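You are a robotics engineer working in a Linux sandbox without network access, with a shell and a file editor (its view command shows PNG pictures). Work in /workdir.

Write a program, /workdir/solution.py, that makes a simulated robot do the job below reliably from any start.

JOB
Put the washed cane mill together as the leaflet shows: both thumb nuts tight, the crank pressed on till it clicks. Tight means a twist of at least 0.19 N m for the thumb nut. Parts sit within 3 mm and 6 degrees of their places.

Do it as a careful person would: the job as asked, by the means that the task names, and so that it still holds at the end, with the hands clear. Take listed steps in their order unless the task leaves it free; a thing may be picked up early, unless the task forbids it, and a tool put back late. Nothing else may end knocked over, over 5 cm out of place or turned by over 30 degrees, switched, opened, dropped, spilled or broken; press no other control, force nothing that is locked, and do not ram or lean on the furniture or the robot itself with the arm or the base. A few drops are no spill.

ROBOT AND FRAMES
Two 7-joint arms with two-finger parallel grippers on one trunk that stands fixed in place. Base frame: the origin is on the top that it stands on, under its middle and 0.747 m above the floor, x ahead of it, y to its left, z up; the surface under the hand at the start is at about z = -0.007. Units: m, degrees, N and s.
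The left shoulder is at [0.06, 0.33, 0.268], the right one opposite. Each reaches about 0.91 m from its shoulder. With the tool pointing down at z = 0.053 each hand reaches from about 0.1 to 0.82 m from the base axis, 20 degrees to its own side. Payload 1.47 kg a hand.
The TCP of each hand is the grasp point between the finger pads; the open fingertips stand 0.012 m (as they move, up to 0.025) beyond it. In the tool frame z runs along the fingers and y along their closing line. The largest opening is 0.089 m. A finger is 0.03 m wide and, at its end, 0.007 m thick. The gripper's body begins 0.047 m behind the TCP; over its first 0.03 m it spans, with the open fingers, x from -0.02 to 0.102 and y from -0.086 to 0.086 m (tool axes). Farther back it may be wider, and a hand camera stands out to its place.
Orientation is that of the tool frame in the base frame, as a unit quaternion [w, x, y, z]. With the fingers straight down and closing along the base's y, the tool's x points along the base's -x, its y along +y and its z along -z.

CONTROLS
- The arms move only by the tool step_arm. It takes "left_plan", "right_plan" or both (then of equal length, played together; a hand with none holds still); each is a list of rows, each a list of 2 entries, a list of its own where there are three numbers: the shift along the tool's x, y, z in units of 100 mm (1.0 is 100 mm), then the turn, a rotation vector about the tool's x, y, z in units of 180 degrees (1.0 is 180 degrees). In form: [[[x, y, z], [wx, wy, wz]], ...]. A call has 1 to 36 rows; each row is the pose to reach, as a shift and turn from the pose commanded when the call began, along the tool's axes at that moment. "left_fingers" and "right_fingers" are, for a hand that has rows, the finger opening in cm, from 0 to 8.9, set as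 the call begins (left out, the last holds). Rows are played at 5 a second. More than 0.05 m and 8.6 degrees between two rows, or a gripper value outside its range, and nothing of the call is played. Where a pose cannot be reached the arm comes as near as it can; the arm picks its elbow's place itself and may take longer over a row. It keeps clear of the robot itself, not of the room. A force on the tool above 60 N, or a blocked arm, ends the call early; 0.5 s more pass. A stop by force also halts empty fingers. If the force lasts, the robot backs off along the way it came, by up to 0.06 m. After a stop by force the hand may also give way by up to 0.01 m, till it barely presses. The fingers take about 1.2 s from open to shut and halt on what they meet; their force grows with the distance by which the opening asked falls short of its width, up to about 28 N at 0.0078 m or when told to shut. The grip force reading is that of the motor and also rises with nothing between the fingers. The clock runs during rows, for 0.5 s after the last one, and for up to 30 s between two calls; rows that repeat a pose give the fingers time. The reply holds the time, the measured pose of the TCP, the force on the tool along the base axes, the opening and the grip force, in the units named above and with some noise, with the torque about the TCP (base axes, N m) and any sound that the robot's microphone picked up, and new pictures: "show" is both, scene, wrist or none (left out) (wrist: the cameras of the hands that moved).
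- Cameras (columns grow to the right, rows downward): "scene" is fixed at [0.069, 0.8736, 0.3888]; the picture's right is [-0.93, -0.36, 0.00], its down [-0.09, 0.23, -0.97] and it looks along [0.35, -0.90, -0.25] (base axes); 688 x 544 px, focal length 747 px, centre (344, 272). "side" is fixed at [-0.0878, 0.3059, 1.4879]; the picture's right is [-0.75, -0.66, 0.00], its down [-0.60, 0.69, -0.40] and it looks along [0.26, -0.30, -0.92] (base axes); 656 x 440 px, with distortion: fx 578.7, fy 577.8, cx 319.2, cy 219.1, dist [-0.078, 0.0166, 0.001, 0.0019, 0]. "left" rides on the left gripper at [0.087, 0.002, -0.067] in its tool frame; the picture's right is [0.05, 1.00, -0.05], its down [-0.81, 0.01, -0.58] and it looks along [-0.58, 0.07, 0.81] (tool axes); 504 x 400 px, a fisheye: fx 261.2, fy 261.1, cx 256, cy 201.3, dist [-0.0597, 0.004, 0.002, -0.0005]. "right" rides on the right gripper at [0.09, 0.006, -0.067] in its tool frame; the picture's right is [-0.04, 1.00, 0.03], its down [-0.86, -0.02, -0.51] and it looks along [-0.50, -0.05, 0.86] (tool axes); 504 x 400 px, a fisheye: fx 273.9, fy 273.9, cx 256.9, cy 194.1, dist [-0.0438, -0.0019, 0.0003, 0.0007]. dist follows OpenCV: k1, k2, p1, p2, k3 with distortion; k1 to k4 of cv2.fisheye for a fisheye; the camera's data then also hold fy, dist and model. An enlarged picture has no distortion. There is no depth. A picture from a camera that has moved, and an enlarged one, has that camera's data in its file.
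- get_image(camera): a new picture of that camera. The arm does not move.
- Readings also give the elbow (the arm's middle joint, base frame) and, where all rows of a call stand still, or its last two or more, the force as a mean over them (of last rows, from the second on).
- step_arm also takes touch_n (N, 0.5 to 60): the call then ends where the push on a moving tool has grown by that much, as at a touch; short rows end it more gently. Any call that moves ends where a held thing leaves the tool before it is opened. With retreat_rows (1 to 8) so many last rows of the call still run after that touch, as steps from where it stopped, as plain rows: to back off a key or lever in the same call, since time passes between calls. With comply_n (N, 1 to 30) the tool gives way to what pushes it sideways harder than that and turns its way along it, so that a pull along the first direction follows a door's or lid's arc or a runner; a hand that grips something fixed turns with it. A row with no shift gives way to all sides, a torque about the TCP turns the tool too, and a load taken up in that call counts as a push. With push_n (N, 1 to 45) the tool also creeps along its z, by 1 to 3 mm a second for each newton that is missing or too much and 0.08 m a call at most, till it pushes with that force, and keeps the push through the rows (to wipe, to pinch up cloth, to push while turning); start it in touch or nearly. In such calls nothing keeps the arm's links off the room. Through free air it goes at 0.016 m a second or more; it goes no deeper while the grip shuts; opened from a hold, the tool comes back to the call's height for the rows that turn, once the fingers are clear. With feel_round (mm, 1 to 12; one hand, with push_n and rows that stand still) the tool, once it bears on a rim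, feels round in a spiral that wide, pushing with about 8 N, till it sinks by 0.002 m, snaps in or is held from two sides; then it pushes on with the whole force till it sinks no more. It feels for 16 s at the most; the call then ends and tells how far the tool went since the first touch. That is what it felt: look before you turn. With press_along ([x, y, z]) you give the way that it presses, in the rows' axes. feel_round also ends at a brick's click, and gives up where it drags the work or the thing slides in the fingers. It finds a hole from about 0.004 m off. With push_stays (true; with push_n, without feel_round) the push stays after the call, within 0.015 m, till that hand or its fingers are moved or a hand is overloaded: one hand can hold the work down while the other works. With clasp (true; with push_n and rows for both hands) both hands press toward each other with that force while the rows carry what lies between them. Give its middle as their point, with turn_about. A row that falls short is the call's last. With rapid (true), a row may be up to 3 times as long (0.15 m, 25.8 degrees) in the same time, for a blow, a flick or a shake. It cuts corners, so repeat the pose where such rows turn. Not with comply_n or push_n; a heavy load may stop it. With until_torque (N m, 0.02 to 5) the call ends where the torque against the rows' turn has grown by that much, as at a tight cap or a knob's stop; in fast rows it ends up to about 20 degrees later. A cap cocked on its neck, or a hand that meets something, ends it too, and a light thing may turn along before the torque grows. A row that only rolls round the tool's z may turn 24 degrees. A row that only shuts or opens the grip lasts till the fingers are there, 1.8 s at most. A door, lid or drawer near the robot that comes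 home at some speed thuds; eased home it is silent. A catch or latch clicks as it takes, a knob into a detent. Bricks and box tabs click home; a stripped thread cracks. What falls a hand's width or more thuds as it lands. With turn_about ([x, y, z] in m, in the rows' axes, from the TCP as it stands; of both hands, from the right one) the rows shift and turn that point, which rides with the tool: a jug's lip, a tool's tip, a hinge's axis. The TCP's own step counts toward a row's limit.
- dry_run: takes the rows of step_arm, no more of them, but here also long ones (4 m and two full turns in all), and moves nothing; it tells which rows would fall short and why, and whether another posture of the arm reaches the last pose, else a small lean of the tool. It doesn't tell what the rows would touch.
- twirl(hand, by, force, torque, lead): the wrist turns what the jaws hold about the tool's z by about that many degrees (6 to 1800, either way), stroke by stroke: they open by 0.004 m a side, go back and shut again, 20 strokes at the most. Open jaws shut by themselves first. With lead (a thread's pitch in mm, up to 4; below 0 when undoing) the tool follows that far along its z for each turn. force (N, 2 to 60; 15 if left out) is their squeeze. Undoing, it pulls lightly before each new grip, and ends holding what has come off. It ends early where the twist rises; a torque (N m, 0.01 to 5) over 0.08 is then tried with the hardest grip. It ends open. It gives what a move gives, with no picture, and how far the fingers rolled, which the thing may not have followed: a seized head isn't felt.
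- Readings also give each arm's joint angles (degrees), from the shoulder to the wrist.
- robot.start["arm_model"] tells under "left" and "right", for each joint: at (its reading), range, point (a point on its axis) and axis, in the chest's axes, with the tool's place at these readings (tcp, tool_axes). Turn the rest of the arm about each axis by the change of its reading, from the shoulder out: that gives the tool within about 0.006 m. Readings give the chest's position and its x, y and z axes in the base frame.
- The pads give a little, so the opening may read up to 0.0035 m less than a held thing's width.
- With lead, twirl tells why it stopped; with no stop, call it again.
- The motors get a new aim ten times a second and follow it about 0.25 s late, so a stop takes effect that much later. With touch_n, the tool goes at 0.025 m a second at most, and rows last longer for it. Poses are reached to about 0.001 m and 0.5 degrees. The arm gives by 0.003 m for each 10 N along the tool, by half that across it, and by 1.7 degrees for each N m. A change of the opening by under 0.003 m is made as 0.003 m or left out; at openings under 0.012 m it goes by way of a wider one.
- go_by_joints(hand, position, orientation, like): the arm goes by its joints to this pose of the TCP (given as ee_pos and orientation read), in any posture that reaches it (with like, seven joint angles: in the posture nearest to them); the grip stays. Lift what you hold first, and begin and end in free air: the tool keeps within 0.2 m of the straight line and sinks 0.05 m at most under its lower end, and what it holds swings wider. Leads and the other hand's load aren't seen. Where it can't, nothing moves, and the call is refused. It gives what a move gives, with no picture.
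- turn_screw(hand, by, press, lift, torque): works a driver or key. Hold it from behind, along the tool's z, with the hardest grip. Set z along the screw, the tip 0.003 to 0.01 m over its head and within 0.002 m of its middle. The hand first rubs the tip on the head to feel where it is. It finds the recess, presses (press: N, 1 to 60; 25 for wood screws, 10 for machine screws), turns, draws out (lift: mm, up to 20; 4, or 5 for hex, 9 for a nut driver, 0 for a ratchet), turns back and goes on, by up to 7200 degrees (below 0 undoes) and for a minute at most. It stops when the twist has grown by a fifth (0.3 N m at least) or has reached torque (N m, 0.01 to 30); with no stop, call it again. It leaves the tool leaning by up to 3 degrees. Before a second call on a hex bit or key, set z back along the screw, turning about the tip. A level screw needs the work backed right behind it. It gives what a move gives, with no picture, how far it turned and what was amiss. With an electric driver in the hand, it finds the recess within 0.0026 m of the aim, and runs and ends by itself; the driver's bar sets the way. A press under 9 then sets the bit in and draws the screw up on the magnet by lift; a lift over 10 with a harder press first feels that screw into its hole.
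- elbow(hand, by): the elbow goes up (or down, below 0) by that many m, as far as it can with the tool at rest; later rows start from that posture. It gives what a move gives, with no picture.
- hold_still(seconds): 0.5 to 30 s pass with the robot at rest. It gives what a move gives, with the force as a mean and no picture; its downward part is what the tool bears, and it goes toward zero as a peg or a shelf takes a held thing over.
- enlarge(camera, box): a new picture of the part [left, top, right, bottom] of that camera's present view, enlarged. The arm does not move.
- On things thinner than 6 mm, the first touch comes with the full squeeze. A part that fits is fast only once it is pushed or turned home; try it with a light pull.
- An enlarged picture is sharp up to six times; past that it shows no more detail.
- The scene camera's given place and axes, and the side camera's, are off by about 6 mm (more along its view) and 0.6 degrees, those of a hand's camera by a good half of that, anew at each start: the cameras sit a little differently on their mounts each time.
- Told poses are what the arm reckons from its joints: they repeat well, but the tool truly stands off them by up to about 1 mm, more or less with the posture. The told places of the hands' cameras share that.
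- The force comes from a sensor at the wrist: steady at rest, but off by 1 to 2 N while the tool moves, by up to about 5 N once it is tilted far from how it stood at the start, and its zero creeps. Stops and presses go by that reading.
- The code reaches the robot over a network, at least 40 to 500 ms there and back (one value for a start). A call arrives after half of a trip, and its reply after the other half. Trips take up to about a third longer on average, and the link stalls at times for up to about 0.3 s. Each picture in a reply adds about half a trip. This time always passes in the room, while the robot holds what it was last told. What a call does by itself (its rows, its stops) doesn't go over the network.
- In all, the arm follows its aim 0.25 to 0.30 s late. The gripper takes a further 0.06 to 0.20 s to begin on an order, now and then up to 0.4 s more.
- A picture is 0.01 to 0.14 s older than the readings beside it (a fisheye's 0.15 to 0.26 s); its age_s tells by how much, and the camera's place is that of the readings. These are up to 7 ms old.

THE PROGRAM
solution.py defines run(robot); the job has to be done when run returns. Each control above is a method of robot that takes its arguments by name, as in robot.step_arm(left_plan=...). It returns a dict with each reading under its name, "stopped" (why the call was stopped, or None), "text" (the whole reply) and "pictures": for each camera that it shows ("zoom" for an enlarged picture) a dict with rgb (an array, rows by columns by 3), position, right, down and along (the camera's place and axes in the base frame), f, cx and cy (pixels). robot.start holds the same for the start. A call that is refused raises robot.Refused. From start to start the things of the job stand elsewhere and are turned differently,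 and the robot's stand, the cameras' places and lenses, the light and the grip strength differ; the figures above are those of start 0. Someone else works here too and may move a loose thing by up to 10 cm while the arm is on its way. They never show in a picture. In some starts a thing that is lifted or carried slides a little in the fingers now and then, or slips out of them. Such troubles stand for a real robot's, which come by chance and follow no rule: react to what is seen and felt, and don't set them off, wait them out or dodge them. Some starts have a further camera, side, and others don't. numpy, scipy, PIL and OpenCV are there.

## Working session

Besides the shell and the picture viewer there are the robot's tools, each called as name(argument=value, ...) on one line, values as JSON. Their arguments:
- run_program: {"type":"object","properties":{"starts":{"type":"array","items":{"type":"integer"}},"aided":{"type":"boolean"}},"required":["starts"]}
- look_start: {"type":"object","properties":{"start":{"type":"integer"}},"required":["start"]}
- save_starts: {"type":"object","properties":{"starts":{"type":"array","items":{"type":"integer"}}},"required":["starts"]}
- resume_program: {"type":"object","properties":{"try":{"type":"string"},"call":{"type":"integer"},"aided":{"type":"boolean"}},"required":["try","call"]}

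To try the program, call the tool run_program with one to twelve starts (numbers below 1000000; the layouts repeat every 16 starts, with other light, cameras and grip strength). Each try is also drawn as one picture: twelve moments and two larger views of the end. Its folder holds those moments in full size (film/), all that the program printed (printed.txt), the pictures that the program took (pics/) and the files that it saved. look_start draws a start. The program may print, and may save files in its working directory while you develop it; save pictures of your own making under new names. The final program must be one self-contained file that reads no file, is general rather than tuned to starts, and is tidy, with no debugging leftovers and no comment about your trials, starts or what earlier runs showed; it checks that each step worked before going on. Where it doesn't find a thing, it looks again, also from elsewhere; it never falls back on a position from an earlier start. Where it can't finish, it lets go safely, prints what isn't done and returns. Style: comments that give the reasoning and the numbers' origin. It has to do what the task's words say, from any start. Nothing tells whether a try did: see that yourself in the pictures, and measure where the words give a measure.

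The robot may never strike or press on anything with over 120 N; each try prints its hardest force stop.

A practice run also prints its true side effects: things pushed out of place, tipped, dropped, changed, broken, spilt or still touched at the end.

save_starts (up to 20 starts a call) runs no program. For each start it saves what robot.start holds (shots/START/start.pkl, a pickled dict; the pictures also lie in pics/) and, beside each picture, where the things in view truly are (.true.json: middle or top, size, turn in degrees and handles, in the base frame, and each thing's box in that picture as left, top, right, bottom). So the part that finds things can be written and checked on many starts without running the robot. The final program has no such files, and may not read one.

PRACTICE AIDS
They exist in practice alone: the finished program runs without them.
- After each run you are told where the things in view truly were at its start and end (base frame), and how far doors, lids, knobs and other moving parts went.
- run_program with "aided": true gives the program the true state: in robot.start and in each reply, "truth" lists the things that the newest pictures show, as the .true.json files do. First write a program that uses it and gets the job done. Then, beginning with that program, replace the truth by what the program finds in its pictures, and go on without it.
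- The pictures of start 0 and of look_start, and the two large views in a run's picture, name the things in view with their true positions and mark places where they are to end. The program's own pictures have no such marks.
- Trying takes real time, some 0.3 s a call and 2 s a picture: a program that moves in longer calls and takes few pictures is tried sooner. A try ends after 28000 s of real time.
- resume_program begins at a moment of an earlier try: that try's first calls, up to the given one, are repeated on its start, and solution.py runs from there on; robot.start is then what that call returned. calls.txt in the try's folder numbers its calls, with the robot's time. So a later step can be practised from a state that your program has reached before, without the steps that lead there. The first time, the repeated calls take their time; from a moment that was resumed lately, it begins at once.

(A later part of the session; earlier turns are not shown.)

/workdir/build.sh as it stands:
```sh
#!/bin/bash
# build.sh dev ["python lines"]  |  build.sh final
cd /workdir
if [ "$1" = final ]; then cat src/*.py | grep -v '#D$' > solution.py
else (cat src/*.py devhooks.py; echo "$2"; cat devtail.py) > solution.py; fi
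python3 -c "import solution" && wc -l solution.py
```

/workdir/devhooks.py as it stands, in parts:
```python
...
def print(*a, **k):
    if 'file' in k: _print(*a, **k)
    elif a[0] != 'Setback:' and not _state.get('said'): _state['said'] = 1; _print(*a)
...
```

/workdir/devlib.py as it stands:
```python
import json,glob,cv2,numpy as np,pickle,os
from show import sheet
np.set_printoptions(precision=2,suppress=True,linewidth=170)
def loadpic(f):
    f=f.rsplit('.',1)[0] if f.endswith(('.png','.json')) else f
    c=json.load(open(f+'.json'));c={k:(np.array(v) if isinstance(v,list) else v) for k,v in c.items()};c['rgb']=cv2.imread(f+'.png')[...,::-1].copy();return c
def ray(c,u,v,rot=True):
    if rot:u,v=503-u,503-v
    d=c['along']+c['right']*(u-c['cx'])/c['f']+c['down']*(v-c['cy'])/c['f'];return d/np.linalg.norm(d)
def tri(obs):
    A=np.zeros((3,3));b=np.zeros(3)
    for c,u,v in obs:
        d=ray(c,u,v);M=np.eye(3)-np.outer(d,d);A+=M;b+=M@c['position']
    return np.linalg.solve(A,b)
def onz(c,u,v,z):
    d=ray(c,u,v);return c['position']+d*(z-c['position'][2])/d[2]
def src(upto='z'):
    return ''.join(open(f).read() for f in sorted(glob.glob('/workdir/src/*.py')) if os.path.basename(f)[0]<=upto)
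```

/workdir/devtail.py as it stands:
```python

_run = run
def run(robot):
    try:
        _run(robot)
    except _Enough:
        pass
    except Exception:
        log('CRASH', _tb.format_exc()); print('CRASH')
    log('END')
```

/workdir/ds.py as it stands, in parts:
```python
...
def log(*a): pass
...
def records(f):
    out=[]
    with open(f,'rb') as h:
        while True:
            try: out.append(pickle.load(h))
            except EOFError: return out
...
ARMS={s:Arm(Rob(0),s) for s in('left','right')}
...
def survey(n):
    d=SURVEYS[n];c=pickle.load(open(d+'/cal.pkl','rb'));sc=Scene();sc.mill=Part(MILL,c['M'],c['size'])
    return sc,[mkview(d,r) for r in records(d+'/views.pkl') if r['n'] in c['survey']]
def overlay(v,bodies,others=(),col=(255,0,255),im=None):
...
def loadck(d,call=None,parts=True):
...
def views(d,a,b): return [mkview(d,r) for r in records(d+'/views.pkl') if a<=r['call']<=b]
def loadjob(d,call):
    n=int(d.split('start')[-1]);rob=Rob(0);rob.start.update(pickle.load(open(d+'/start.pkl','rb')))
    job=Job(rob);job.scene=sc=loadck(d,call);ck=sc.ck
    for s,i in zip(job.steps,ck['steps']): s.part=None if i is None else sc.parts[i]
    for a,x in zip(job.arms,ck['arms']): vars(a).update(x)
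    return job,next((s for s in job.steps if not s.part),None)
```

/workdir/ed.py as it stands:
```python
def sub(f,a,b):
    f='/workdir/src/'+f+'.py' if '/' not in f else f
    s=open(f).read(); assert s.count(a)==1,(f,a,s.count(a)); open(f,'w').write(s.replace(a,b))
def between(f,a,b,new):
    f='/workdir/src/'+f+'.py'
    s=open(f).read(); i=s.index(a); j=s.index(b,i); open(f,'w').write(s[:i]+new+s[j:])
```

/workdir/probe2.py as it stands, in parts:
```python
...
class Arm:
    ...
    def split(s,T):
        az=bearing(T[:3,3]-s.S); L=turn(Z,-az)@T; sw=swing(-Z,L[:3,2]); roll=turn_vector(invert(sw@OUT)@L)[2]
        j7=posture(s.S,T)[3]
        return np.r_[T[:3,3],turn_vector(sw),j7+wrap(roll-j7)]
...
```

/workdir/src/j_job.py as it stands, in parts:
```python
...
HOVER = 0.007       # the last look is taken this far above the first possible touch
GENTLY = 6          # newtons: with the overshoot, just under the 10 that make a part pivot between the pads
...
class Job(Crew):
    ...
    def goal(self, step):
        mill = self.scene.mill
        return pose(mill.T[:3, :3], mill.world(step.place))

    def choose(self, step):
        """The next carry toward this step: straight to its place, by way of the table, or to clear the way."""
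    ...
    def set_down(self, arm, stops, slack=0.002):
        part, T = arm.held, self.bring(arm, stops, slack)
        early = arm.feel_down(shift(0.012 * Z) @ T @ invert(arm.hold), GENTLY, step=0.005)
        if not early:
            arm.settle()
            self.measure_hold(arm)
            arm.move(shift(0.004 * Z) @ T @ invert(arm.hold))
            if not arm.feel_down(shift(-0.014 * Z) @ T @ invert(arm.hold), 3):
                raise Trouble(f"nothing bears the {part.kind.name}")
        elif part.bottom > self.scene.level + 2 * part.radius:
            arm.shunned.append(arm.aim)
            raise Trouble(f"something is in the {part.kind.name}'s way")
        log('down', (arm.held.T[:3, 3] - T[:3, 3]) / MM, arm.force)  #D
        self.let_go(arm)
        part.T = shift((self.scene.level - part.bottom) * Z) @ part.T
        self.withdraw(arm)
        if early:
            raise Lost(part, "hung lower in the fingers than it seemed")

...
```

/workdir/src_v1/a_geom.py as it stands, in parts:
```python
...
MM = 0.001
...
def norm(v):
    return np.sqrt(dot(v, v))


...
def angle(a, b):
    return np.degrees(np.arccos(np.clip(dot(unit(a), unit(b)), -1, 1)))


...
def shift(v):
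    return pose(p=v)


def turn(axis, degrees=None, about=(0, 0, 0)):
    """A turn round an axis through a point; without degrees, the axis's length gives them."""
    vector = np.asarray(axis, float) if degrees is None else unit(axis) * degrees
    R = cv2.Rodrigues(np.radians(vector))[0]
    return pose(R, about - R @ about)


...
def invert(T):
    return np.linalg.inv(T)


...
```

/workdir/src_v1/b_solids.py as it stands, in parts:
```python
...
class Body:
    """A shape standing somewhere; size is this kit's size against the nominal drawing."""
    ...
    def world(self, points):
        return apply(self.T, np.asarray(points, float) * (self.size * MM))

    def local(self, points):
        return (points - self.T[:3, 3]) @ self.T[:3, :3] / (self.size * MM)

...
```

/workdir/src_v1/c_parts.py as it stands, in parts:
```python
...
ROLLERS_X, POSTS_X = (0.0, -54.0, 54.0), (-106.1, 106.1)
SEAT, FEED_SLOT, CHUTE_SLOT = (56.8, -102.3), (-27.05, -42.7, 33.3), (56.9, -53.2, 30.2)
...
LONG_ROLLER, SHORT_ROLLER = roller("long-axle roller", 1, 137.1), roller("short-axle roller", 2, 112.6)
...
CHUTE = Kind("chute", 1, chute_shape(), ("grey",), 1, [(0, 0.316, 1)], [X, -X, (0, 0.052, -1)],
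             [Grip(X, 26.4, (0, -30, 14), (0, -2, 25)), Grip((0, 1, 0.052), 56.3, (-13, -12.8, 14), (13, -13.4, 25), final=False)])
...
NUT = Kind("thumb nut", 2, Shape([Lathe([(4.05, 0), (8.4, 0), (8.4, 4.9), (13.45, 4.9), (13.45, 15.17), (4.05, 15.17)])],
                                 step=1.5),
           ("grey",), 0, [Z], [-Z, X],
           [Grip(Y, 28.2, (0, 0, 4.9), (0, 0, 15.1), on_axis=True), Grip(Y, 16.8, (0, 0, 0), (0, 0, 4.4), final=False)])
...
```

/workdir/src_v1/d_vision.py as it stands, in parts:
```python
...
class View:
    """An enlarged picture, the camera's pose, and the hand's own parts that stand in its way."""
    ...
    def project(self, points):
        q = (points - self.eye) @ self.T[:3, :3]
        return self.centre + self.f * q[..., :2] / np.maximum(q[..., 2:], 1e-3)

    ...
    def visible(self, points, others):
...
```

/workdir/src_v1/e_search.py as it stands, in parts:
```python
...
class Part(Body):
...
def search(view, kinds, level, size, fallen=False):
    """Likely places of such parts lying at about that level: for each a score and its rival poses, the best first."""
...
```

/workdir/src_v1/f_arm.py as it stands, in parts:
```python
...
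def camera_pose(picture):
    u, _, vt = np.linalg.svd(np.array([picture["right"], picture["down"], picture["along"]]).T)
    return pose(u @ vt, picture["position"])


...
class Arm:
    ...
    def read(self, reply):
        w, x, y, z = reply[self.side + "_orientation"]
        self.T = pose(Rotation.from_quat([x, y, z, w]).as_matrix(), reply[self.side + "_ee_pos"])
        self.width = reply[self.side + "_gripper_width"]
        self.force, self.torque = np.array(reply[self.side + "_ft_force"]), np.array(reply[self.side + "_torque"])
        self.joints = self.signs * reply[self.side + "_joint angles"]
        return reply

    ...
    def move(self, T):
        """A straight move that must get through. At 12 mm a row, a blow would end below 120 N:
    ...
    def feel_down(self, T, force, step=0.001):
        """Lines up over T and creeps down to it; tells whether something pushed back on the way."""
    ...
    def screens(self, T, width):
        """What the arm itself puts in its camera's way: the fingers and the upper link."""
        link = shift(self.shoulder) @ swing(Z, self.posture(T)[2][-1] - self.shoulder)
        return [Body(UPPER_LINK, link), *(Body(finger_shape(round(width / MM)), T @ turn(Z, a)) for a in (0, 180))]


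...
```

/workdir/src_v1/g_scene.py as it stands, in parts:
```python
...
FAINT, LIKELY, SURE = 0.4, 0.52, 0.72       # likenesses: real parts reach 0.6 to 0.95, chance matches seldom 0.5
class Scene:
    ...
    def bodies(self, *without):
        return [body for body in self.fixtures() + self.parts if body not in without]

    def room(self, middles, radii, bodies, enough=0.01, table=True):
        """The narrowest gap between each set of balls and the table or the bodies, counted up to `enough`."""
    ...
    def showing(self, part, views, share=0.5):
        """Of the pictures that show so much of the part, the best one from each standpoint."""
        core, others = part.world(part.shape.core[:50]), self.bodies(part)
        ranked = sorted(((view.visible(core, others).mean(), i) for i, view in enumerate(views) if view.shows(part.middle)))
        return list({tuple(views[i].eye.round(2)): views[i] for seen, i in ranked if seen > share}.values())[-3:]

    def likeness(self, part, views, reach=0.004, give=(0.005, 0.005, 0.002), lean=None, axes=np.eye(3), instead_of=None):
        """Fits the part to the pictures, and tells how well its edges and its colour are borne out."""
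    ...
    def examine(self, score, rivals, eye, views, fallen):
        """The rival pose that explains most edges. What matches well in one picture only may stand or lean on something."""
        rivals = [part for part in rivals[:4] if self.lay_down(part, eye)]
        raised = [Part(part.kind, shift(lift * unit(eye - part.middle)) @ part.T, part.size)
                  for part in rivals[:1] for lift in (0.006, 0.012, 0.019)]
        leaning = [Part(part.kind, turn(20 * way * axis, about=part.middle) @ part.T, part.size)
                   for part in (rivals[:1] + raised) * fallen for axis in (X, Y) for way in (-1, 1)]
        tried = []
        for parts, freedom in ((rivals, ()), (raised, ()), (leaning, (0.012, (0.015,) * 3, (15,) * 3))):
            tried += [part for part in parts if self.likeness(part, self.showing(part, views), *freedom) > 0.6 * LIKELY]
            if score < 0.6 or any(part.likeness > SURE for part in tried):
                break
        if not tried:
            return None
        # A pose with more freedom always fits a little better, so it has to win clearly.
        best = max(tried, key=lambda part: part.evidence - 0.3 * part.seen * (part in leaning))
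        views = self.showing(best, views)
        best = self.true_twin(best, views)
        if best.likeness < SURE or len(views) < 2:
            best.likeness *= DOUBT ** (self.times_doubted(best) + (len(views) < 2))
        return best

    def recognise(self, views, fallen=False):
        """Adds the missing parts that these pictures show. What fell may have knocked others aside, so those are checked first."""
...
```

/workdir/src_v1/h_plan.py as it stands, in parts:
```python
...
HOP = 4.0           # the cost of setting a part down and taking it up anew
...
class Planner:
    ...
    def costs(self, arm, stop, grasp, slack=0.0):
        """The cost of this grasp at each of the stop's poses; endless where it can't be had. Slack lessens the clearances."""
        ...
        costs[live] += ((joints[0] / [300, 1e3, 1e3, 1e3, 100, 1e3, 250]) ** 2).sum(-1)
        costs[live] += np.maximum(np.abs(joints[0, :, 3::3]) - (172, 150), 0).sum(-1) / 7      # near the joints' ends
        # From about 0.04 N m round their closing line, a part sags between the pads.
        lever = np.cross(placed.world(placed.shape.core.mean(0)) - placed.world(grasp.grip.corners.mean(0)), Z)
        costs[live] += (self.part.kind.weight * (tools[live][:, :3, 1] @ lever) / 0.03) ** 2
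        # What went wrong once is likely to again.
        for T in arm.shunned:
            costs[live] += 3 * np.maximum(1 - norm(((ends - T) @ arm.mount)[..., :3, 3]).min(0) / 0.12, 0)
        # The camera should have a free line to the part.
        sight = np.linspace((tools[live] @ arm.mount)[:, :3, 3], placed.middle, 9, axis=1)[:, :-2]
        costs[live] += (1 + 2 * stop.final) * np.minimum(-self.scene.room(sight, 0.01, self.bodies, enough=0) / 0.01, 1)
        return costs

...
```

```bash
cd /workdir && export OPENBLAS_NUM_THREADS=1 && cat > t_blind.py <<'EOF'
import glob,re,collections
stat=collections.defaultdict(list)
for d in sorted(glob.glob('runs/04[012]_*')):
    try: L=open(d+'/log.txt').read().split('\n')
    except: continue
    cur=None
    for l in L+['== carry x | x [']:
        if '== carry' in l:
            if cur and cur['final']:
                stat[cur['k']].append(cur['tries'])
                if cur['tries']>2 or (cur['host'] and cur['host'][0][1]<50) or any(h[1]<30 or h[0]<0.45 for h in cur['hold'][:3]):
                    print(d[5:],cur['c'],cur['k'],'tries',cur['tries'],'hold',cur['hold'][:3],'host',cur['host'][:1],cur['l'][cur['l'].find('cost'):])
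            cur=dict(l=l,c=(re.findall(r' c(\d+)',l) or [0])[0],k=l.split('|')[1].split('[')[0].strip(),final='final' in l,tries=0,hold=[],host=[])
        elif cur:
            if m:=re.search(r'\] (hold|host) (\S+) (\d+)',l): cur[m[1]].append((float(m[2]),int(m[3])))
            if '] try' in l: cur['tries']+=1
for k,v in stat.items(): print(k,sorted(collections.Counter(v).items()))
EOF
python3 t_blind.py | cut -c1-220
```

```text
040_start33 481 top plate tries 1 hold [(0.92, 218), (0.91, 223), (0.86, 214)] host [(0.75, 42)] cost 5.19 w 39.7 lean 15.0 14.96 final
040_start33 831 thumb nut tries 1 hold [(0.86, 72), (0.88, 73), (0.85, 71)] host [(0.89, 47)] cost 6.27 w 28.2 lean 0.0 0.09 final
040_start33 891 crank tries 1 hold [(0.92, 116), (0.79, 117), (0.82, 117)] host [(0.0, 0)] cost 6.29 w 15.1 lean 19.66 15.04 final
040_start42 742 thumb nut tries 1 hold [(0.83, 71), (0.87, 70), (0.81, 70)] host [(0.77, 43)] cost 5.21 w 28.2 lean 0.0 0.02 final
040_start42 771 thumb nut tries 1 hold [(0.87, 75), (0.89, 73), (0.89, 73)] host [(0.94, 49)] cost 5.2 w 28.2 lean 0.0 0.02 final
040_start42 880 crank tries 1 hold [(0.79, 97), (0.71, 97), (0.69, 97)] host [(1.0, 26)] cost 5.96 w 15.1 lean 10.56 14.98 final
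040_start44 531 top plate tries 1 hold [(0.95, 235), (0.91, 235), (0.87, 229)] host [(0.84, 33)] cost 9.17 w 39.7 lean 15.0 15.08 final
040_start44 814 crank tries 1 hold [(0.76, 120), (0.77, 119), (0.74, 118)] host [(1.0, 35)] cost 5.99 w 15.1 lean 10.37 14.92 final
040_start45 453 top plate tries 1 hold [(0.95, 222), (0.87, 222), (0.9, 217)] host [(0.85, 31)] cost 5.05 w 39.7 lean 0.0 0.04 final
040_start47 540 chute tries 3 hold [(0.64, 104), (0.63, 100), (0.0, 0)] host [(0.0, 0)] cost 9.68 w 26.4 lean 17.55 0.04 final
040_start47 842 crank tries 1 hold [(0.72, 134), (0.83, 133), (0.82, 134)] host [(0.0, 0)] cost 6.06 w 15.1 lean 4.45 0.04 final
040_start48 463 chute tries 11 hold [(0.84, 108), (0.8, 105), (0.86, 119)] host [(0.57, 162)] cost 7.3 w 26.4 lean 17.34 0.03 final
040_start48 591 top plate tries 1 hold [(0.87, 198), (0.64, 152), (0.64, 186)] host [(0.0, 0)] cost 9.92 w 39.7 lean 30.0 29.98 final
040_start48 919 crank tries 1 hold [(0.69, 95), (0.69, 95), (0.73, 95)] host [(1.0, 23)] cost 6.06 w 15.1 lean 10.25 14.98 final
040_start52 621 thumb nut tries 1 hold [(0.95, 70), (0.93, 72), (0.91, 73)] host [(0.66, 27)] cost 5.19 w 28.2 lean 0.0 0.03 final
040_start52 717 crank tries 1 hold [(0.68, 138), (0.83, 136), (0.85, 135)] host [(0.0, 0)] cost 6.02 w 15.1 lean 4.39 0.03 final
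040_start59 608 chute tries 3 hold [(0.64, 103), (0.62, 105), (0.0, 0)] host [(0.0, 0)] cost 12.85 w 26.4 lean 17.61 0.07 final
040_start59 670 top plate tries 1 hold [(0.9, 196), (0.76, 199), (0.82, 192)] host [(0.72, 38)] cost 5.44 w 39.7 lean 16.21 14.94 final
041_start45 455 top plate tries 1 hold [(0.92, 221), (0.88, 221), (0.9, 215)] host [(0.83, 30)] cost 5.06 w 39.7 lean 0.0 0.04 final
041_start45 816 crank tries 1 hold [(0.66, 97), (0.77, 112), (0.77, 113)] host [(1.0, 26)] cost 5.96 w 15.1 lean 10.3 15.01 final
041_start46 334 feed plate tries 4 hold [(1.0, 178), (0.98, 178), (0.93, 178)] host [(0.7, 229)] cost 5.83 w 47.1 lean 0.0 0.03 final
041_start46 812 crank tries 1 hold [(0.81, 111), (0.71, 112), (0.73, 112)] host [(1.0, 22)] cost 5.94 w 15.1 lean 10.44 14.98 final
041_start49 476 top plate tries 1 hold [(0.7, 212), (0.78, 219), (0.87, 212)] host [(0.74, 31)] cost 5.55 w 39.7 lean 15.0 15.0 final
041_start49 667 thumb nut tries 1 hold [(0.9, 71), (0.9, 70), (0.91, 71)] host [(0.86, 45)] cost 6.34 w 28.2 lean 0.0 0.01 final
041_start49 733 crank tries 1 hold [(0.91, 117), (0.73, 117), (0.81, 117)] host [(0.0, 0)] cost 6.21 w 15.1 lean 19.67 15.0 final
041_start51 439 chute tries 3 hold [(0.79, 98), (0.75, 101), (0.0, 0)] host [(0.0, 0)] cost 9.28 w 26.4 lean 17.34 0.05 final
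041_start51 494 top plate tries 1 hold [(0.92, 262), (0.92, 232), (0.94, 225)] host [(0.7, 6)] cost 4.61 w 39.7 lean 0.0 0.05 final
041_start51 746 crank tries 1 hold [(0.84, 93), (0.81, 93), (0.78, 93)] host [(1.0, 26)] cost 5.96 w 15.1 lean 10.26 14.99 final
041_start53 580 top plate tries 1 hold [(0.64, 173), (0.61, 173), (0.67, 168)] host [(0.0, 0)] cost 10.12 w 39.7 lean 30.0 30.02 final
041_start53 926 crank tries 1 hold [(0.66, 112), (0.74, 103), (0.74, 105)] host [(1.0, 13)] cost 6.05 w 15.1 lean 4.35 0.02 final
041_start54 547 top plate tries 1 hold [(0.66, 165), (0.65, 166), (0.65, 160)] host [(0.0, 0)] cost 9.69 w 39.7 lean 30.0 30.04 final
041_start54 680 thumb nut tries 1 hold [(0.9, 72), (0.91, 72), (0.92, 72)] host [(0.75, 48)] cost 5.23 w 28.2 lean 0.0 0.07 final
041_start54 816 crank tries 1 hold [(0.7, 114), (0.75, 114), (0.75, 115)] host [(0.95, 30)] cost 5.95 w 15.1 lean 10.49 15.04 final
041_start55 675 top plate tries 1 hold [(0.69, 183), (0.69, 186), (0.74, 181)] host [(0.0, 0)] cost 11.26 w 39.7 lean 30.0 29.98 final
041_start55 1013 crank tries 1 hold [(0.71, 97), (0.74, 97), (0.68, 98)] host [(1.0, 24)] cost 5.94 w 15.1 lean 10.49 14.98 final
041_start56 478 top plate tries 1 hold [(0.95, 204), (0.8, 205), (0.88, 196)] host [(0.91, 38)] cost 5.44 w 39.7 lean 15.0 15.03 final
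041_start56 715 crank tries 1 hold [(0.79, 97), (0.76, 96), (0.72, 97)] host [(0.95, 27)] cost 5.93 w 15.1 lean 10.24 15.03 final
041_start57 473 top plate tries 1 hold [(0.91, 269), (0.87, 268), (0.89, 263)] host [(0.0, 0)] cost 4.85 w 39.7 lean 0.0 0.02 final
041_start57 676 thumb nut tries 1 hold [(0.91, 76), (0.9, 76), (0.9, 76)] host [(0.81, 47)] cost 5.21 w 28.2 lean 0.0 0.02 final
041_start58 832 thumb nut tries 1 hold [(0.75, 71), (0.83, 71), (0.79, 71)] host [(0.77, 45)] cost 5.21 w 28.2 lean 0.0 0.05 final
041_start58 868 thumb nut tries 1 hold [(0.85, 73), (0.88, 73), (0.87, 73)] host [(1.0, 41)] cost 5.23 w 28.2 lean 0.0 0.05 final
041_start58 984 crank tries 1 hold [(0.72, 120), (0.67, 100), (0.64, 99)] host [(0.94, 24)] cost 5.94 w 15.1 lean 10.45 14.96 final
041_start61 298 bush tries 4 hold [(0.91, 120), (0.87, 120), (0.85, 120)] host [(0.67, 271)] cost 6.97 w 26.5 lean 0.0 0.07 final
041_start61 571 top plate tries 1 hold [(0.97, 260), (0.92, 255), (0.91, 247)] host [(0.8, 24)] cost 5.04 w 39.7 lean 0.0 0.07 final
041_start61 962 crank tries 1 hold [(0.73, 92), (0.69, 90), (0.72, 90)] host [(1.0, 24)] cost 5.97 w 15.1 lean 10.57 15.0 final
041_start62 757 thumb nut tries 1 hold [(0.88, 73), (0.88, 73), (0.88, 72)] host [(0.93, 49)] cost 8.0 w 28.2 lean 0.0 0.06 final
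041_start62 826 crank tries 1 hold [(0.79, 97), (0.76, 98), (0.75, 98)] host [(0.94, 22)] cost 5.93 w 15.1 lean 10.33 14.95 final
042_start35 306 crank tries 1 hold [(0.67, 119), (0.64, 117), (0.64, 118)] host [(0.82, 7)] cost 5.99 w 15.1 lean 4.71 0.09 final
042_start44 192 top plate tries 1 hold [(0.65, 154), (0.66, 153), (0.66, 148)] host [(0.0, 0)] cost 7.66 w 39.7 lean 30.0 29.94 final
042_start46 321 crank tries 1 hold [(0.75, 110), (0.72, 112), (0.7, 113)] host [(0.78, 38)] cost 5.94 w 15.1 lean 10.5 14.98 final
042_start51 294 crank tries 1 hold [(0.77, 133), (0.84, 135), (0.85, 135)] host [(0.0, 0)] cost 6.01 w 15.1 lean 4.47 0.05 final
bush [(0, 12), (1, 138), (2, 1), (4, 1)]
long-axle roller [(1, 26)]
short-axle roller [(0, 5), (1, 44)]
feed plate [(0, 2), (1, 17), (2, 4), (4, 1)]
cup [(0, 1), (1, 22)]
strainer [(0, 1), (1, 22)]
chute [(0, 2), (1, 11), (2, 7), (3, 3), (11, 1)]
top plate [(0, 2), (1, 26)]
thumb nut [(0, 2), (1, 43)]
crank [(0, 1), (1, 33)]
```

```bash
cd /workdir && export OPENBLAS_NUM_THREADS=1 && grep -n "CHUTE_SLOT\|FEED_SLOT\|SLOT_DEPTH" src/c_parts.py | cut -c1-200; cat > t_bias.py <<'EOF'
from ds import *
import re
for kind in ('chute','feed plate'):
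  for d in sorted(glob.glob('runs/04[01]_*')):
    L=open(d+'/log.txt').read().split('\n');R={r['call']:r for r in records(d+'/views.pkl')}
    on=False
    for l in L:
        if '== carry' in l: on=f'| {kind} [' in l and 'final' in l;tries=[];ins=[]
        elif on:
            c=int(re.search(r' c(\d+)',l)[1]) if l else 0
            if '] host' in l: T=R[c]['T'];side=R[c]['side']
            if '] hold' in l: hold=l.split('hold')[1]
            if '] try' in l: tries.append(eval(l.split('try')[1]));ins=[]
            if '] in ' in l: ins.append(l.split('] in ')[1])
            if '] sits' in l:
                sc=loadck(d,c);x,y=tries[-1];ac=T[:3,1]
                off=(x*np.cross(Z,ac)+y*ac)@sc.mill.T[:3,:3]
                v=np.array([float(t) for t in re.findall(r'-?\d+\.\d*',l.split('[')[2].split(']')[0])])@sc.mill.T[:3,:3]
                print(kind[:4],d[9:],side[0],len(tries),off[:2].round(1),'size',round(sc.mill.size,3),'sits',v.round(1),'camside',np.sign(T[:3,0]@sc.mill.T[:3,1]),'|',re.sub(' +',' ',ins[-1]));on=False
EOF
python3 t_bias.py | cut -c1-170
```

```text
9:SEAT, FEED_SLOT, CHUTE_SLOT = (56.8, -102.3), (-27.05, -42.7, 33.3), (56.9, -53.2, 30.2)
11:SLOT_DEPTH, HUB, HUB_BORE, BOARD, TEETH = 14.05, 21.5, 17.5, 5.7, 14
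18:    return ([box(across, (y - 6.55, y + 6.55), (z, z + SLOT_DEPTH)), box(across, (y - 6.55, -40), (4, z), drawn=False)],
19:            slot((x - half_length, x + half_length), (y - 2.95, y + 2.95), (z, z + SLOT_DEPTH)))
23:    (feed_walls, feed_slot), (chute_walls, chute_slot) = socket(*FEED_SLOT, 24.2), socket(*CHUTE_SLOT, 10.17)
130:            Step(FEED_PLATE, "in the wide slot", FEED_SLOT, SLOT_DEPTH, proud=5),
133:            Step(CHUTE, "in the small slot", CHUTE_SLOT, SLOT_DEPTH, proud=5),
chut start33 l 2 [ 0. -1.] size 0.992 sits [ 0.1 -1.   0.7] camside -1.0 | -3.77 [-0.43 -0.26 -0.19]
chut start42 r 1 [0. 0.] size 1.005 sits [ 0.  -0.1  0.6] camside -1.0 | -1.9 [-0.49 -0.13 -0.17]
chut start44 r 1 [0. 0.] size 1.019 sits [ 0.3 -0.3  0.7] camside -1.0 | -4.28 [-0.2 -0.09 -1. ]
chut start45 r 1 [0. 0.] size 0.979 sits [ 0.4 -0.7  0.5] camside -1.0 | -4.43 [ 1. -1.97 -4.62]
chut start46 r 1 [0. 0.] size 1.028 sits [-0.3  0.1 -0.2] camside -1.0 | -3.57 [-0.53 0.13 -0.4 ]
chut start47 l 3 [-0. -1.] size 1.03 sits [-0.6 -1.6  1.4] camside 1.0 | -3.56 [ 0.19 -0.31 -1. ]
chut start48 r 11 [ 0.9 -1.5] size 1.03 sits [-0.1 -0.8 -0.1] camside -1.0 | -3.71 [-0.55 0.4 0.29]
chut start50 r 1 [0. 0.] size 1.011 sits [-0.3  0.3  0.3] camside -1.0 | -4.15 [-1. 0.25 -0.69]
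chut start52 r 1 [0. 0.] size 1.017 sits [ 0.1 -0.6 -0.1] camside -1.0 | -4.51 [ 2.86 -0.56 -4.79]
chut start59 l 3 [-0. -1.] size 1.043 sits [ 0.4 -2.1  1. ] camside 1.0 | -4.44 [-4.03 -1.33 -3.06]
chut start45 r 1 [0. 0.] size 0.98 sits [ 0.4 -0.7  1.2] camside -1.0 | -4.75 [ 0.46 -1.9 -4.29]
chut start46 r 2 [ 0. -1.] size 1.028 sits [-0.4 -0.3 -0.1] camside -1.0 | -1.74 [-0.25 0.37 0. ]
chut start49 l 1 [0. 0.] size 0.993 sits [-0.8 -0.1 -0.1] camside -1.0 | -3.06 [-0.05 0.41 0.8 ]
chut start51 r 3 [-0. -1.] size 0.996 sits [-0.2 -1.3  0.5] camside 1.0 | -4.53 [-0.19 0.11 -0.4 ]
chut start53 r 1 [0. 0.] size 1.045 sits [ 0.7 -0.7  0.7] camside -1.0 | -4.75 [-0.39 0.16 -0.59]
chut start54 r 2 [ 0. -1.] size 0.995 sits [ 0.2 -0.8  0.6] camside -1.0 | -2.3 [-0.31 0.31 -0.39]
chut start55 r 2 [ 0. -1.] size 0.977 sits [ 0.5 -0.2  0.5] camside -1.0 | -0.8 [ 0.29 -0.03 -0.13]
chut start56 r 2 [-0. -1.] size 1.03 sits [ 0.1 -0.2 -0.2] camside -1.0 | -2.01 [-1.12 -0.24 -0.43]
chut start57 r 2 [ 0. -1.] size 1.002 sits [ 0.  -1.2  0.8] camside -1.0 | -3.99 [-0.6 0.22 -0.59]
chut start58 r 2 [ 0. -1.] size 1.006 sits [ 0.1 -0.6  0.8] camside -1.0 | -2.16 [-0.23 -0.05 -0.49]
chut start61 r 1 [0. 0.] size 0.978 sits [ 0.8 -0.2  0.1] camside -1.0 | -4.81 [-0.5 0.19 -1.39]
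chut start62 r 1 [0. 0.] size 1.028 sits [-0.7  0.3 -0.3] camside -1.0 | -4.53 [-0.81 -0.01 -0.7 ]
feed start33 r 2 [ 0. -1.] size 0.992 sits [ 0.8 -1.4  1.1] camside -1.0 | -3.92 [ 0.29 -0.02 2.1 ]
feed start42 r 1 [0. 0.] size 1.005 sits [ 0.3 -1.   1.2] camside -1.0 | -3.27 [ 0.52 -0.38 -0.5 ]
feed start44 r 1 [0. 0.] size 1.019 sits [ 0.4 -0.3  0.9] camside -1.0 | -4.04 [ 0.11 0.1 -0.9 ]
feed start45 r 1 [0. 0.] size 0.979 sits [ 0.7 -0.6  0.9] camside -1.0 | -4.06 [ 0.08 -0.21 -0.5 ]
feed start46 r 2 [ 0. -1.] size 1.028 sits [ 0.3 -0.7  0.8] camside -1.0 | -4.09 [ 0.34 -0.26 -0.9 ]
feed start47 r 1 [0. 0.] size 1.03 sits [ 0.4 -0.1  0.9] camside -1.0 | -4.1 [ 0. 0.1 -0.6]
feed start48 r 1 [0. 0.] size 1.03 sits [ 0.  -1.   0.5] camside -1.0 | -4.72 [ 0.48 -0.18 0.01]
feed start50 r 1 [0. 0.] size 1.011 sits [ 0.5 -0.6  0.8] camside -1.0 | -4.09 [ 0.67 -0.43 -3.8 ]
feed start52 r 1 [0. 0.] size 1.017 sits [-0.1 -0.9  0.8] camside -1.0 | -4.14 [ 2.33 -0.58 -4.5 ]
feed start59 r 2 [ 0. -1.] size 1.043 sits [ 0.3 -1.1  0.8] camside -1.0 | -4.63 [-0.01 -0.1 -1.2 ]
feed start45 r 1 [0. 0.] size 0.98 sits [ 0.4 -0.2  1.1] camside -1.0 | -3.91 [-0.2 0.02 -0.3 ]
feed start46 r 4 [ 0. -2.] size 1.028 sits [ 0.4 -0.9  0.9] camside -1.0 | -4.14 [ 0.44 -0.35 -1. ]
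feed start49 r 2 [-0. -1.] size 0.993 sits [ 0.6 -1.   1.2] camside -1.0 | -3.67 [ 0.06 -0.51 -1.1 ]
feed start51 r 1 [0. 0.] size 0.996 sits [ 0.6 -0.6  1.2] camside -1.0 | -4.0 [ 0.11 -0. -0.9 ]
feed start53 r 1 [0. 0.] size 1.045 sits [ 0.6 -0.2  0.7] camside -1.0 | -3.99 [-0.05 -0.3 -0.1 ]
feed start54 r 1 [0. 0.] size 0.995 sits [ 0.5 -0.9  0.9] camside -1.0 | -4.18 [ 0.49 -0.32 -0.29]
feed start55 r 1 [0. 0.] size 0.977 sits [ 1.1 -0.7  0.3] camside -1.0 | -4.35 [ 0.32 0.17 -0.5 ]
feed start56 r 1 [0. 0.] size 1.03 sits [ 0.5 -1.   1. ] camside -1.0 | -3.83 [ 0.53 -0.27 -1.09]
feed start57 r 1 [0. 0.] size 1.002 sits [-0.2 -1.3  0.7] camside -1.0 | -4.25 [ 2.3 -0.15 -0.78]
feed start58 r 1 [0. 0.] size 1.006 sits [ 1.  -0.8  0.9] camside -1.0 | -3.83 [-0.36 -0.2 0.8 ]
feed start61 r 1 [0. 0.] size 0.978 sits [ 0.7 -0.4  1.2] camside -1.0 | -4.11 [ 0.38 -0.24 -0.8 ]
feed start62 r 1 [0. 0.] size 1.028 sits [ 0.7 -0.6  0.8] camside -1.0 | -4.36 [-0.02 0.2 -0.5 ]
```

```bash
cd /workdir && export OPENBLAS_NUM_THREADS=1 && sed -n 1,14p src/c_parts.py && sed -n 111,145p src/c_parts.py && cat > t_sight.py <<'EOF'
from ds import *
import re
for d in sorted(glob.glob('runs/04[01]_*')):
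    L=open(d+'/log.txt').read().split('\n');R={r['call']:r for r in records(d+'/views.pkl')}
    on=False
    for l in L:
        if '== carry' in l: on='final' in l;kind=l.split('|')[1].split('[')[0].strip();c0=int(re.search(r' c(\d+)',l)[1])
        elif on and '] host' in l:
            on=False;c=int(re.search(r' c(\d+)',l)[1]);job,step=loadjob(d,c);sc=job.scene
            placed=Body(step.kind.shape,job.goal(step),sc.mill.size)
            eye=R[c]['C'][:3,3]-(step.rims[0]*MM+HOVER)*Z
            sight=np.linspace(eye,placed.middle,9)[None,:-2]
            pen=np.minimum(-sc.room(sight,0.01,[b for b in sc.bodies() if getattr(b,'fitted',1) or b is sc.mill],enough=0)/0.01,1)[0]
            if pen>0.02: print(d[5:],c0,kind,round(pen,2))
EOF
python3 t_sight.py
```

```text
# ----------------------------------------------------------------------------
# The kit's drawings, measured from enlarged pictures, in millimetres at size 1.
# The mill's frame: origin on the table under the middle roller, x toward the
# cup's end, y toward the back. Each part is drawn upright, as it is fitted.
# ----------------------------------------------------------------------------

DECK, POST_TOP, STUD_TOP, SEAT_FLOOR = 47.3, 130.45, 155.5, 3.7
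ROLLERS_X, POSTS_X = (0.0, -54.0, 54.0), (-106.1, 106.1)
SEAT, FEED_SLOT, CHUTE_SLOT = (56.8, -102.3), (-27.05, -42.7, 33.3), (56.9, -53.2, 30.2)
SHANK, FLANGE, STUB, PLATE, CUP_HEIGHT, SPIGOT = 11.32, 7.62, 14.95, 11.2, 30.1, 9.8
SLOT_DEPTH, HUB, HUB_BORE, BOARD, TEETH = 14.05, 21.5, 17.5, 5.7, 14
GAP = 3     # the open fingers pass this far off each side: three times what the cameras err by




class Step:
    """One part's place in the mill's frame and, in mm above that: where it can meet a rim, what the hand aims for,
    and how proud it may seem while still in the hand (the job allows 3 in the end)."""

    def __init__(self, kind, where, place, *rims, aim=-2, proud=2.2):
        self.kind, self.name, self.place = kind, f"{kind.name} {where}", np.array(place)
        self.rims, self.aim, self.proud = np.array(rims), aim, proud
        self.snug = kind in (BUSH, FEED_PLATE, CHUTE)     # too light to sink home in a close fit
        self.part = None    # the part, once it is seen to sit there


def leaflet():
    sides, plate_top = ("middle", "left", "right"), POST_TOP + PLATE
    roller_foot = DECK + FLANGE - STUB
    rollers = list(zip((LONG_ROLLER, SHORT_ROLLER, SHORT_ROLLER), sides, ROLLERS_X))
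    return [*(Step(BUSH, f"in the base ({side})", (x, 0, DECK - SHANK), SHANK) for _, side, x in rollers),
            *(Step(kind, f"in its bush ({side})", (x, 0, roller_foot), STUB) for kind, side, x in rollers),
            Step(FEED_PLATE, "in the wide slot", FEED_SLOT, SLOT_DEPTH, proud=5),
            Step(CUP, "in its seat", (*SEAT, SEAT_FLOOR), 7),
            Step(STRAINER, "on the cup", (*SEAT, SEAT_FLOOR + CUP_HEIGHT - SPIGOT), SPIGOT),
            Step(CHUTE, "in the small slot", CHUTE_SLOT, SLOT_DEPTH, proud=5),
            Step(TOP_PLATE, "on the posts", (0, 0, POST_TOP), STUD_TOP - POST_TOP),
            *(Step(BUSH, f"in the top plate ({side})", (x, 0, plate_top - SHANK),
                   roller_foot + kind.shape.high[2] - plate_top + SHANK, SHANK) for kind, side, x in rollers),
            *(Step(NUT, f"tight on its stud ({side})", (x, 0, plate_top), STUD_TOP - plate_top, proud=10.5)
              for side, x in zip(sides[1:], POSTS_X)),
            Step(CRANK, "clicked onto the long axle", (0, 0, roller_foot + LONG_ROLLER.shape.high[2] - HUB_BORE),
                 HUB_BORE, aim=1.5, proud=9)]


# What is fixed to the table round the mill, in the mill's frame. The two draining boards grow with the kit,
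# about middles that stay put.
BOARDS = (
040_start44 639 bush 0.05
040_start47 480 strainer 0.15
040_start47 540 chute 1.0
040_start48 591 top plate 1.0
040_start59 538 strainer 0.17
040_start59 608 chute 1.0
041_start49 476 top plate 0.11
041_start51 439 chute 1.0
041_start53 580 top plate 0.8
041_start54 547 top plate 0.85
041_start55 675 top plate 0.91
```

```bash
cd /workdir && export OPENBLAS_NUM_THREADS=1 && python3 - <<'EOF'
from ed import *
sub('c_parts','''    rollers = list(zip((LONG_ROLLER, SHORT_ROLLER, SHORT_ROLLER), sides, ROLLERS_X))
''','''    rollers = list(zip((LONG_ROLLER, SHORT_ROLLER, SHORT_ROLLER), sides, ROLLERS_X))
    # A seated tab stands 0.6 mm ahead of the middle of its slot's visible rim.
    feed_tab, chute_tab = np.add((FEED_SLOT, CHUTE_SLOT), (0, -0.6, 0))
''')
sub('c_parts','"in the wide slot", FEED_SLOT,','"in the wide slot", feed_tab,')
sub('c_parts','"in the small slot", CHUTE_SLOT,','"in the small slot", chute_tab,')
sub('h_plan','''        # The camera should have a free line to the part.
''','''        # The camera should have a free line to the part. A small one would be fitted blind, and had better be taken anew.
''')
sub('h_plan','''        costs[live] += (1 + 2 * stop.final) * np.minimum(-self.scene.room(sight, 0.01, self.bodies, enough=0) / 0.01, 1)
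''','''        hidden = np.minimum(-self.scene.room(sight, 0.01, self.bodies, enough=0) / 0.01, 1)
        costs[live] += hidden * (1 + stop.final * (2 + HOP * (placed.radius < 0.06)))
''')
sub('j_job','''            arm.move(shift(0.004 * Z) @ T @ invert(arm.hold))
            if not arm.feel_down(shift(-0.014 * Z) @ T @ invert(arm.hold), 3):
''','''            early = arm.feel_down(shift(0.004 * Z) @ T @ invert(arm.hold), GENTLY, step=0.002)
            if not early and not arm.feel_down(shift(-0.014 * Z) @ T @ invert(arm.hold), 3):
''')
EOF
cat > t_ch.py <<'EOF'
from ds import *
for d,c in (('040_start47',540),('040_start59',608),('041_start51',439)):
    job,step=loadjob('runs/'+d,c);job.locate=lambda *a:None
    t=time.time();k=job.choose(step);print(d,step.name,round(k.cost,1),k.arm.side,k.stop.final,angle(k.tool[:3,2],-Z).round(),angle((k.stop.T@k.grasp.T)[:3,2],-Z).round(),round(time.time()-t,1))
EOF
python3 t_ch.py; python3 - <<'EOF'
from ds import *
# the chute as it was held in 043_start217: try it both ways round, at all pitches
d='runs/043_start217'
for n in (676,683):
    f=f'{d}/pics/{n:03d}_zoom.json';j=json.load(open(f));C=camera_pose(j);j['rgb']=cv2.imread(f[:-4]+'png')[...,::-1].copy()
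    a=ARMS['right'];T=C@invert(a.mount);v=View(j,C,a.screens(T,0.026)[1:]);sc=Scene();res=[]
    for flip in (0,180):
      for pitch in range(-40,41,10):
        for dx in (-0.015,0,0.015):
          for dz in (-0.005,0.005,0.015):
            R=T@shift((dx,0,dz))@turn(Y,pitch)@turn(Z,90+flip)@turn(X,180)@shift(-CHUTE.shape.middle*MM)
            p=Part(CHUTE,R,1.0);l=sc.likeness(p,[v],0.006,(0.004,0.002,0.004),(2,6,3),T[:3,:3])
            res.append((round(l,2),flip,p.seen,((p.middle-T[:3,3])@T[:3,:3]/MM).round(1),(p.T[:3,2]@T[:3,:3]).round(2),round(p.bottom/MM,1)))
    for flip in (0,180): print(n,sorted([r for r in res if r[1]==flip and r[2]>60],key=lambda r:-r[0])[:2])
EOF
```

```text
040_start47 chute in the small slot 13.8 left True 18.0 0.0 6.6
040_start59 chute in the small slot 17.1 left True 18.0 0.0 6.7
041_start51 chute in the small slot 9.5 left False 2.0 3.0 8.5
676 [(np.float64(0.45), 0, 114, array([ 5.6, -2. , -5.4]), array([ 0.63, -0.01, -0.77]), np.float64(239.5)), (np.float64(0.4), 0, 86, array([18.4, -1.8,  5. ]), array([ 0.3 , -0.02, -0.95]), np.float64(229.6))]
676 [(np.float64(0.44), 180, 111, array([11.1, -1. ,  2. ]), array([-0.14,  0.03, -0.99]), np.float64(242.5)), (np.float64(0.41), 180, 115, array([ 6.7, -1.9, -5.7]), array([ 0.52,  0.  , -0.86]), np.float64(240.7))]
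683 [(np.float64(0.36), 0, 89, array([17.7, -1.7,  4.6]), array([ 0.25, -0.02, -0.97]), np.float64(15.7)), (np.float64(0.33), 0, 94, array([-2. , -1.5,  4. ]), array([ 0.54, -0.02, -0.84]), np.float64(20.1))]
683 [(np.float64(0.34), 180, 108, array([ 4.1, -1.8, -3.8]), array([ 0.62, -0.01, -0.78]), np.float64(22.7)), (np.float64(0.34), 180, 116, array([ 4.8, -1.6, -3.4]), array([ 0.41, -0.01, -0.91]), np.float64(26.9))]
```

```bash
cd /workdir && export OPENBLAS_NUM_THREADS=1 && cat > t_false.py <<'EOF'
from ds import *
for d in sorted(glob.glob('runs/04[01]_*'))[int(sys.argv[1])::2]:
    sc=loadck(d);c=sc.ck['calls'];vs=views(d,0,c)[15:63]
    real=[p for p in sc.parts if p.kind is NUT]
    def val(p,inst=None):
        out=[]
        for v in sc.showing(p,vs):
            core=p.world(p.shape.core[:50]);u,w=v.project(core[v.visible(core,sc.bodies(p))]).round().astype(int).T
            out.append(int(np.median(v.rgb[w,u].max(1))))
        return out
    print(d[5:],'REAL',[(round(float(p.likeness),2),val(p)) for p in real],end=' ')
    NUT.count=6;sc.still_there=lambda *a:True;sc.recognise(vs,True);NUT.count=2
    F=[p for p in sc.found if p.kind is NUT and p.likeness>0.45 and min(norm(p.middle-r.middle) for r in real)>0.015]
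    sc.parts=[p for p in sc.parts if p not in sc.found]
    print('FALSE',[(round(float(p.likeness),2),val(p),sc.mill.local(p.middle).round().astype(int).tolist(),int(angle(p.T[:3,2],Z))) for p in F],flush=True)
EOF
(timeout 560 python3 t_false.py 0 > /tmp/f0.txt 2>&1 & timeout 560 python3 t_false.py 1 > /tmp/f1.txt 2>&1; wait); cat /tmp/f0.txt /tmp/f1.txt | cut -c1-330
```

```text
040_start33 REAL [(0.82, [130, 86, 88]), (0.72, [112, 96, 67])] FALSE [(0.48, [], [-102, -51, -7], 89), (0.61, [], [119, 30, -8], 98), (0.55, [], [506, -241, 25], 92), (0.56, [], [506, -238, 30], 93), (0.49, [147], [511, -219, 14], 91), (0.5, [], [503, -221, 16], 100)]
040_start44 REAL [(0.72, [51, 46, 75]), (0.6, [57, 47, 53])] FALSE [(0.51, [], [175, -72, -5], 95), (0.46, [208, 233, 227], [145, 215, 14], 75), (0.56, [], [-24, 32, -3], 97), (0.56, [], [-45, 33, -4], 90), (0.61, [], [-41, 34, -3], 97), (0.5, [], [-82, 32, -1], 97)]
040_start42 REAL [(0.72, [70, 39, 48]), (0.61, [42, 50, 59])] FALSE [(0.53, [], [-389, -230, 39], 120), (0.45, [164, 133, 142], [196, 206, 20], 82), (0.46, [], [293, 206, 4], 100)]
040_start45 REAL [(0.72, [52, 59, 71]), (0.57, [76, 82, 61])] FALSE [(0.53, [], [-507, -80, 21], 159), (0.62, [], [524, -249, 22], 86)]
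```

```bash
cd /workdir && export OPENBLAS_NUM_THREADS=1 && python3 - <<'EOF'
from ed import *
sub('g_scene','''            tried += [part for part in parts if self.likeness(part, self.showing(part, views), *freedom) > 0.6 * LIKELY]
''','''            matches = [part for part in parts if self.likeness(part, self.showing(part, views), *freedom) > 0.6 * LIKELY]
            # A fit may drift into something solid, till the few edges that still show match by chance.
            tried += [part for part in matches if self.showing(part, views, 0.4)]
''')
EOF
(timeout 570 python3 t_false.py 0 > /tmp/f0.txt 2>&1 & timeout 570 python3 t_false.py 1 > /tmp/f1.txt 2>&1; wait); cat /tmp/f0.txt /tmp/f1.txt | cut -c1-330
```

```text
040_start33 REAL [(0.82, [130, 86, 88]), (0.72, [112, 96, 67])] FALSE [(0.49, [147], [511, -219, 14], 91)]
040_start44 REAL [(0.72, [51, 46, 75]), (0.6, [57, 47, 53])] FALSE [(0.46, [208, 233, 227], [145, 215, 14], 75)]
040_start42 REAL [(0.72, [70, 39, 48]), (0.61, [42, 50, 59])] FALSE [(0.45, [164, 133, 142], [196, 206, 20], 82), (0.49, [113], [332, -357, 24], 94)]
040_start45 REAL [(0.72, [52, 59, 71]), (0.57, [76, 82, 61])] FALSE []
```

```bash
cd /workdir && export OPENBLAS_NUM_THREADS=1 && ./build.sh dev && df -h /workdir | tail -1
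```

```text
2317 solution.py
/dev/vda        252G   17G   65G  21% /
```

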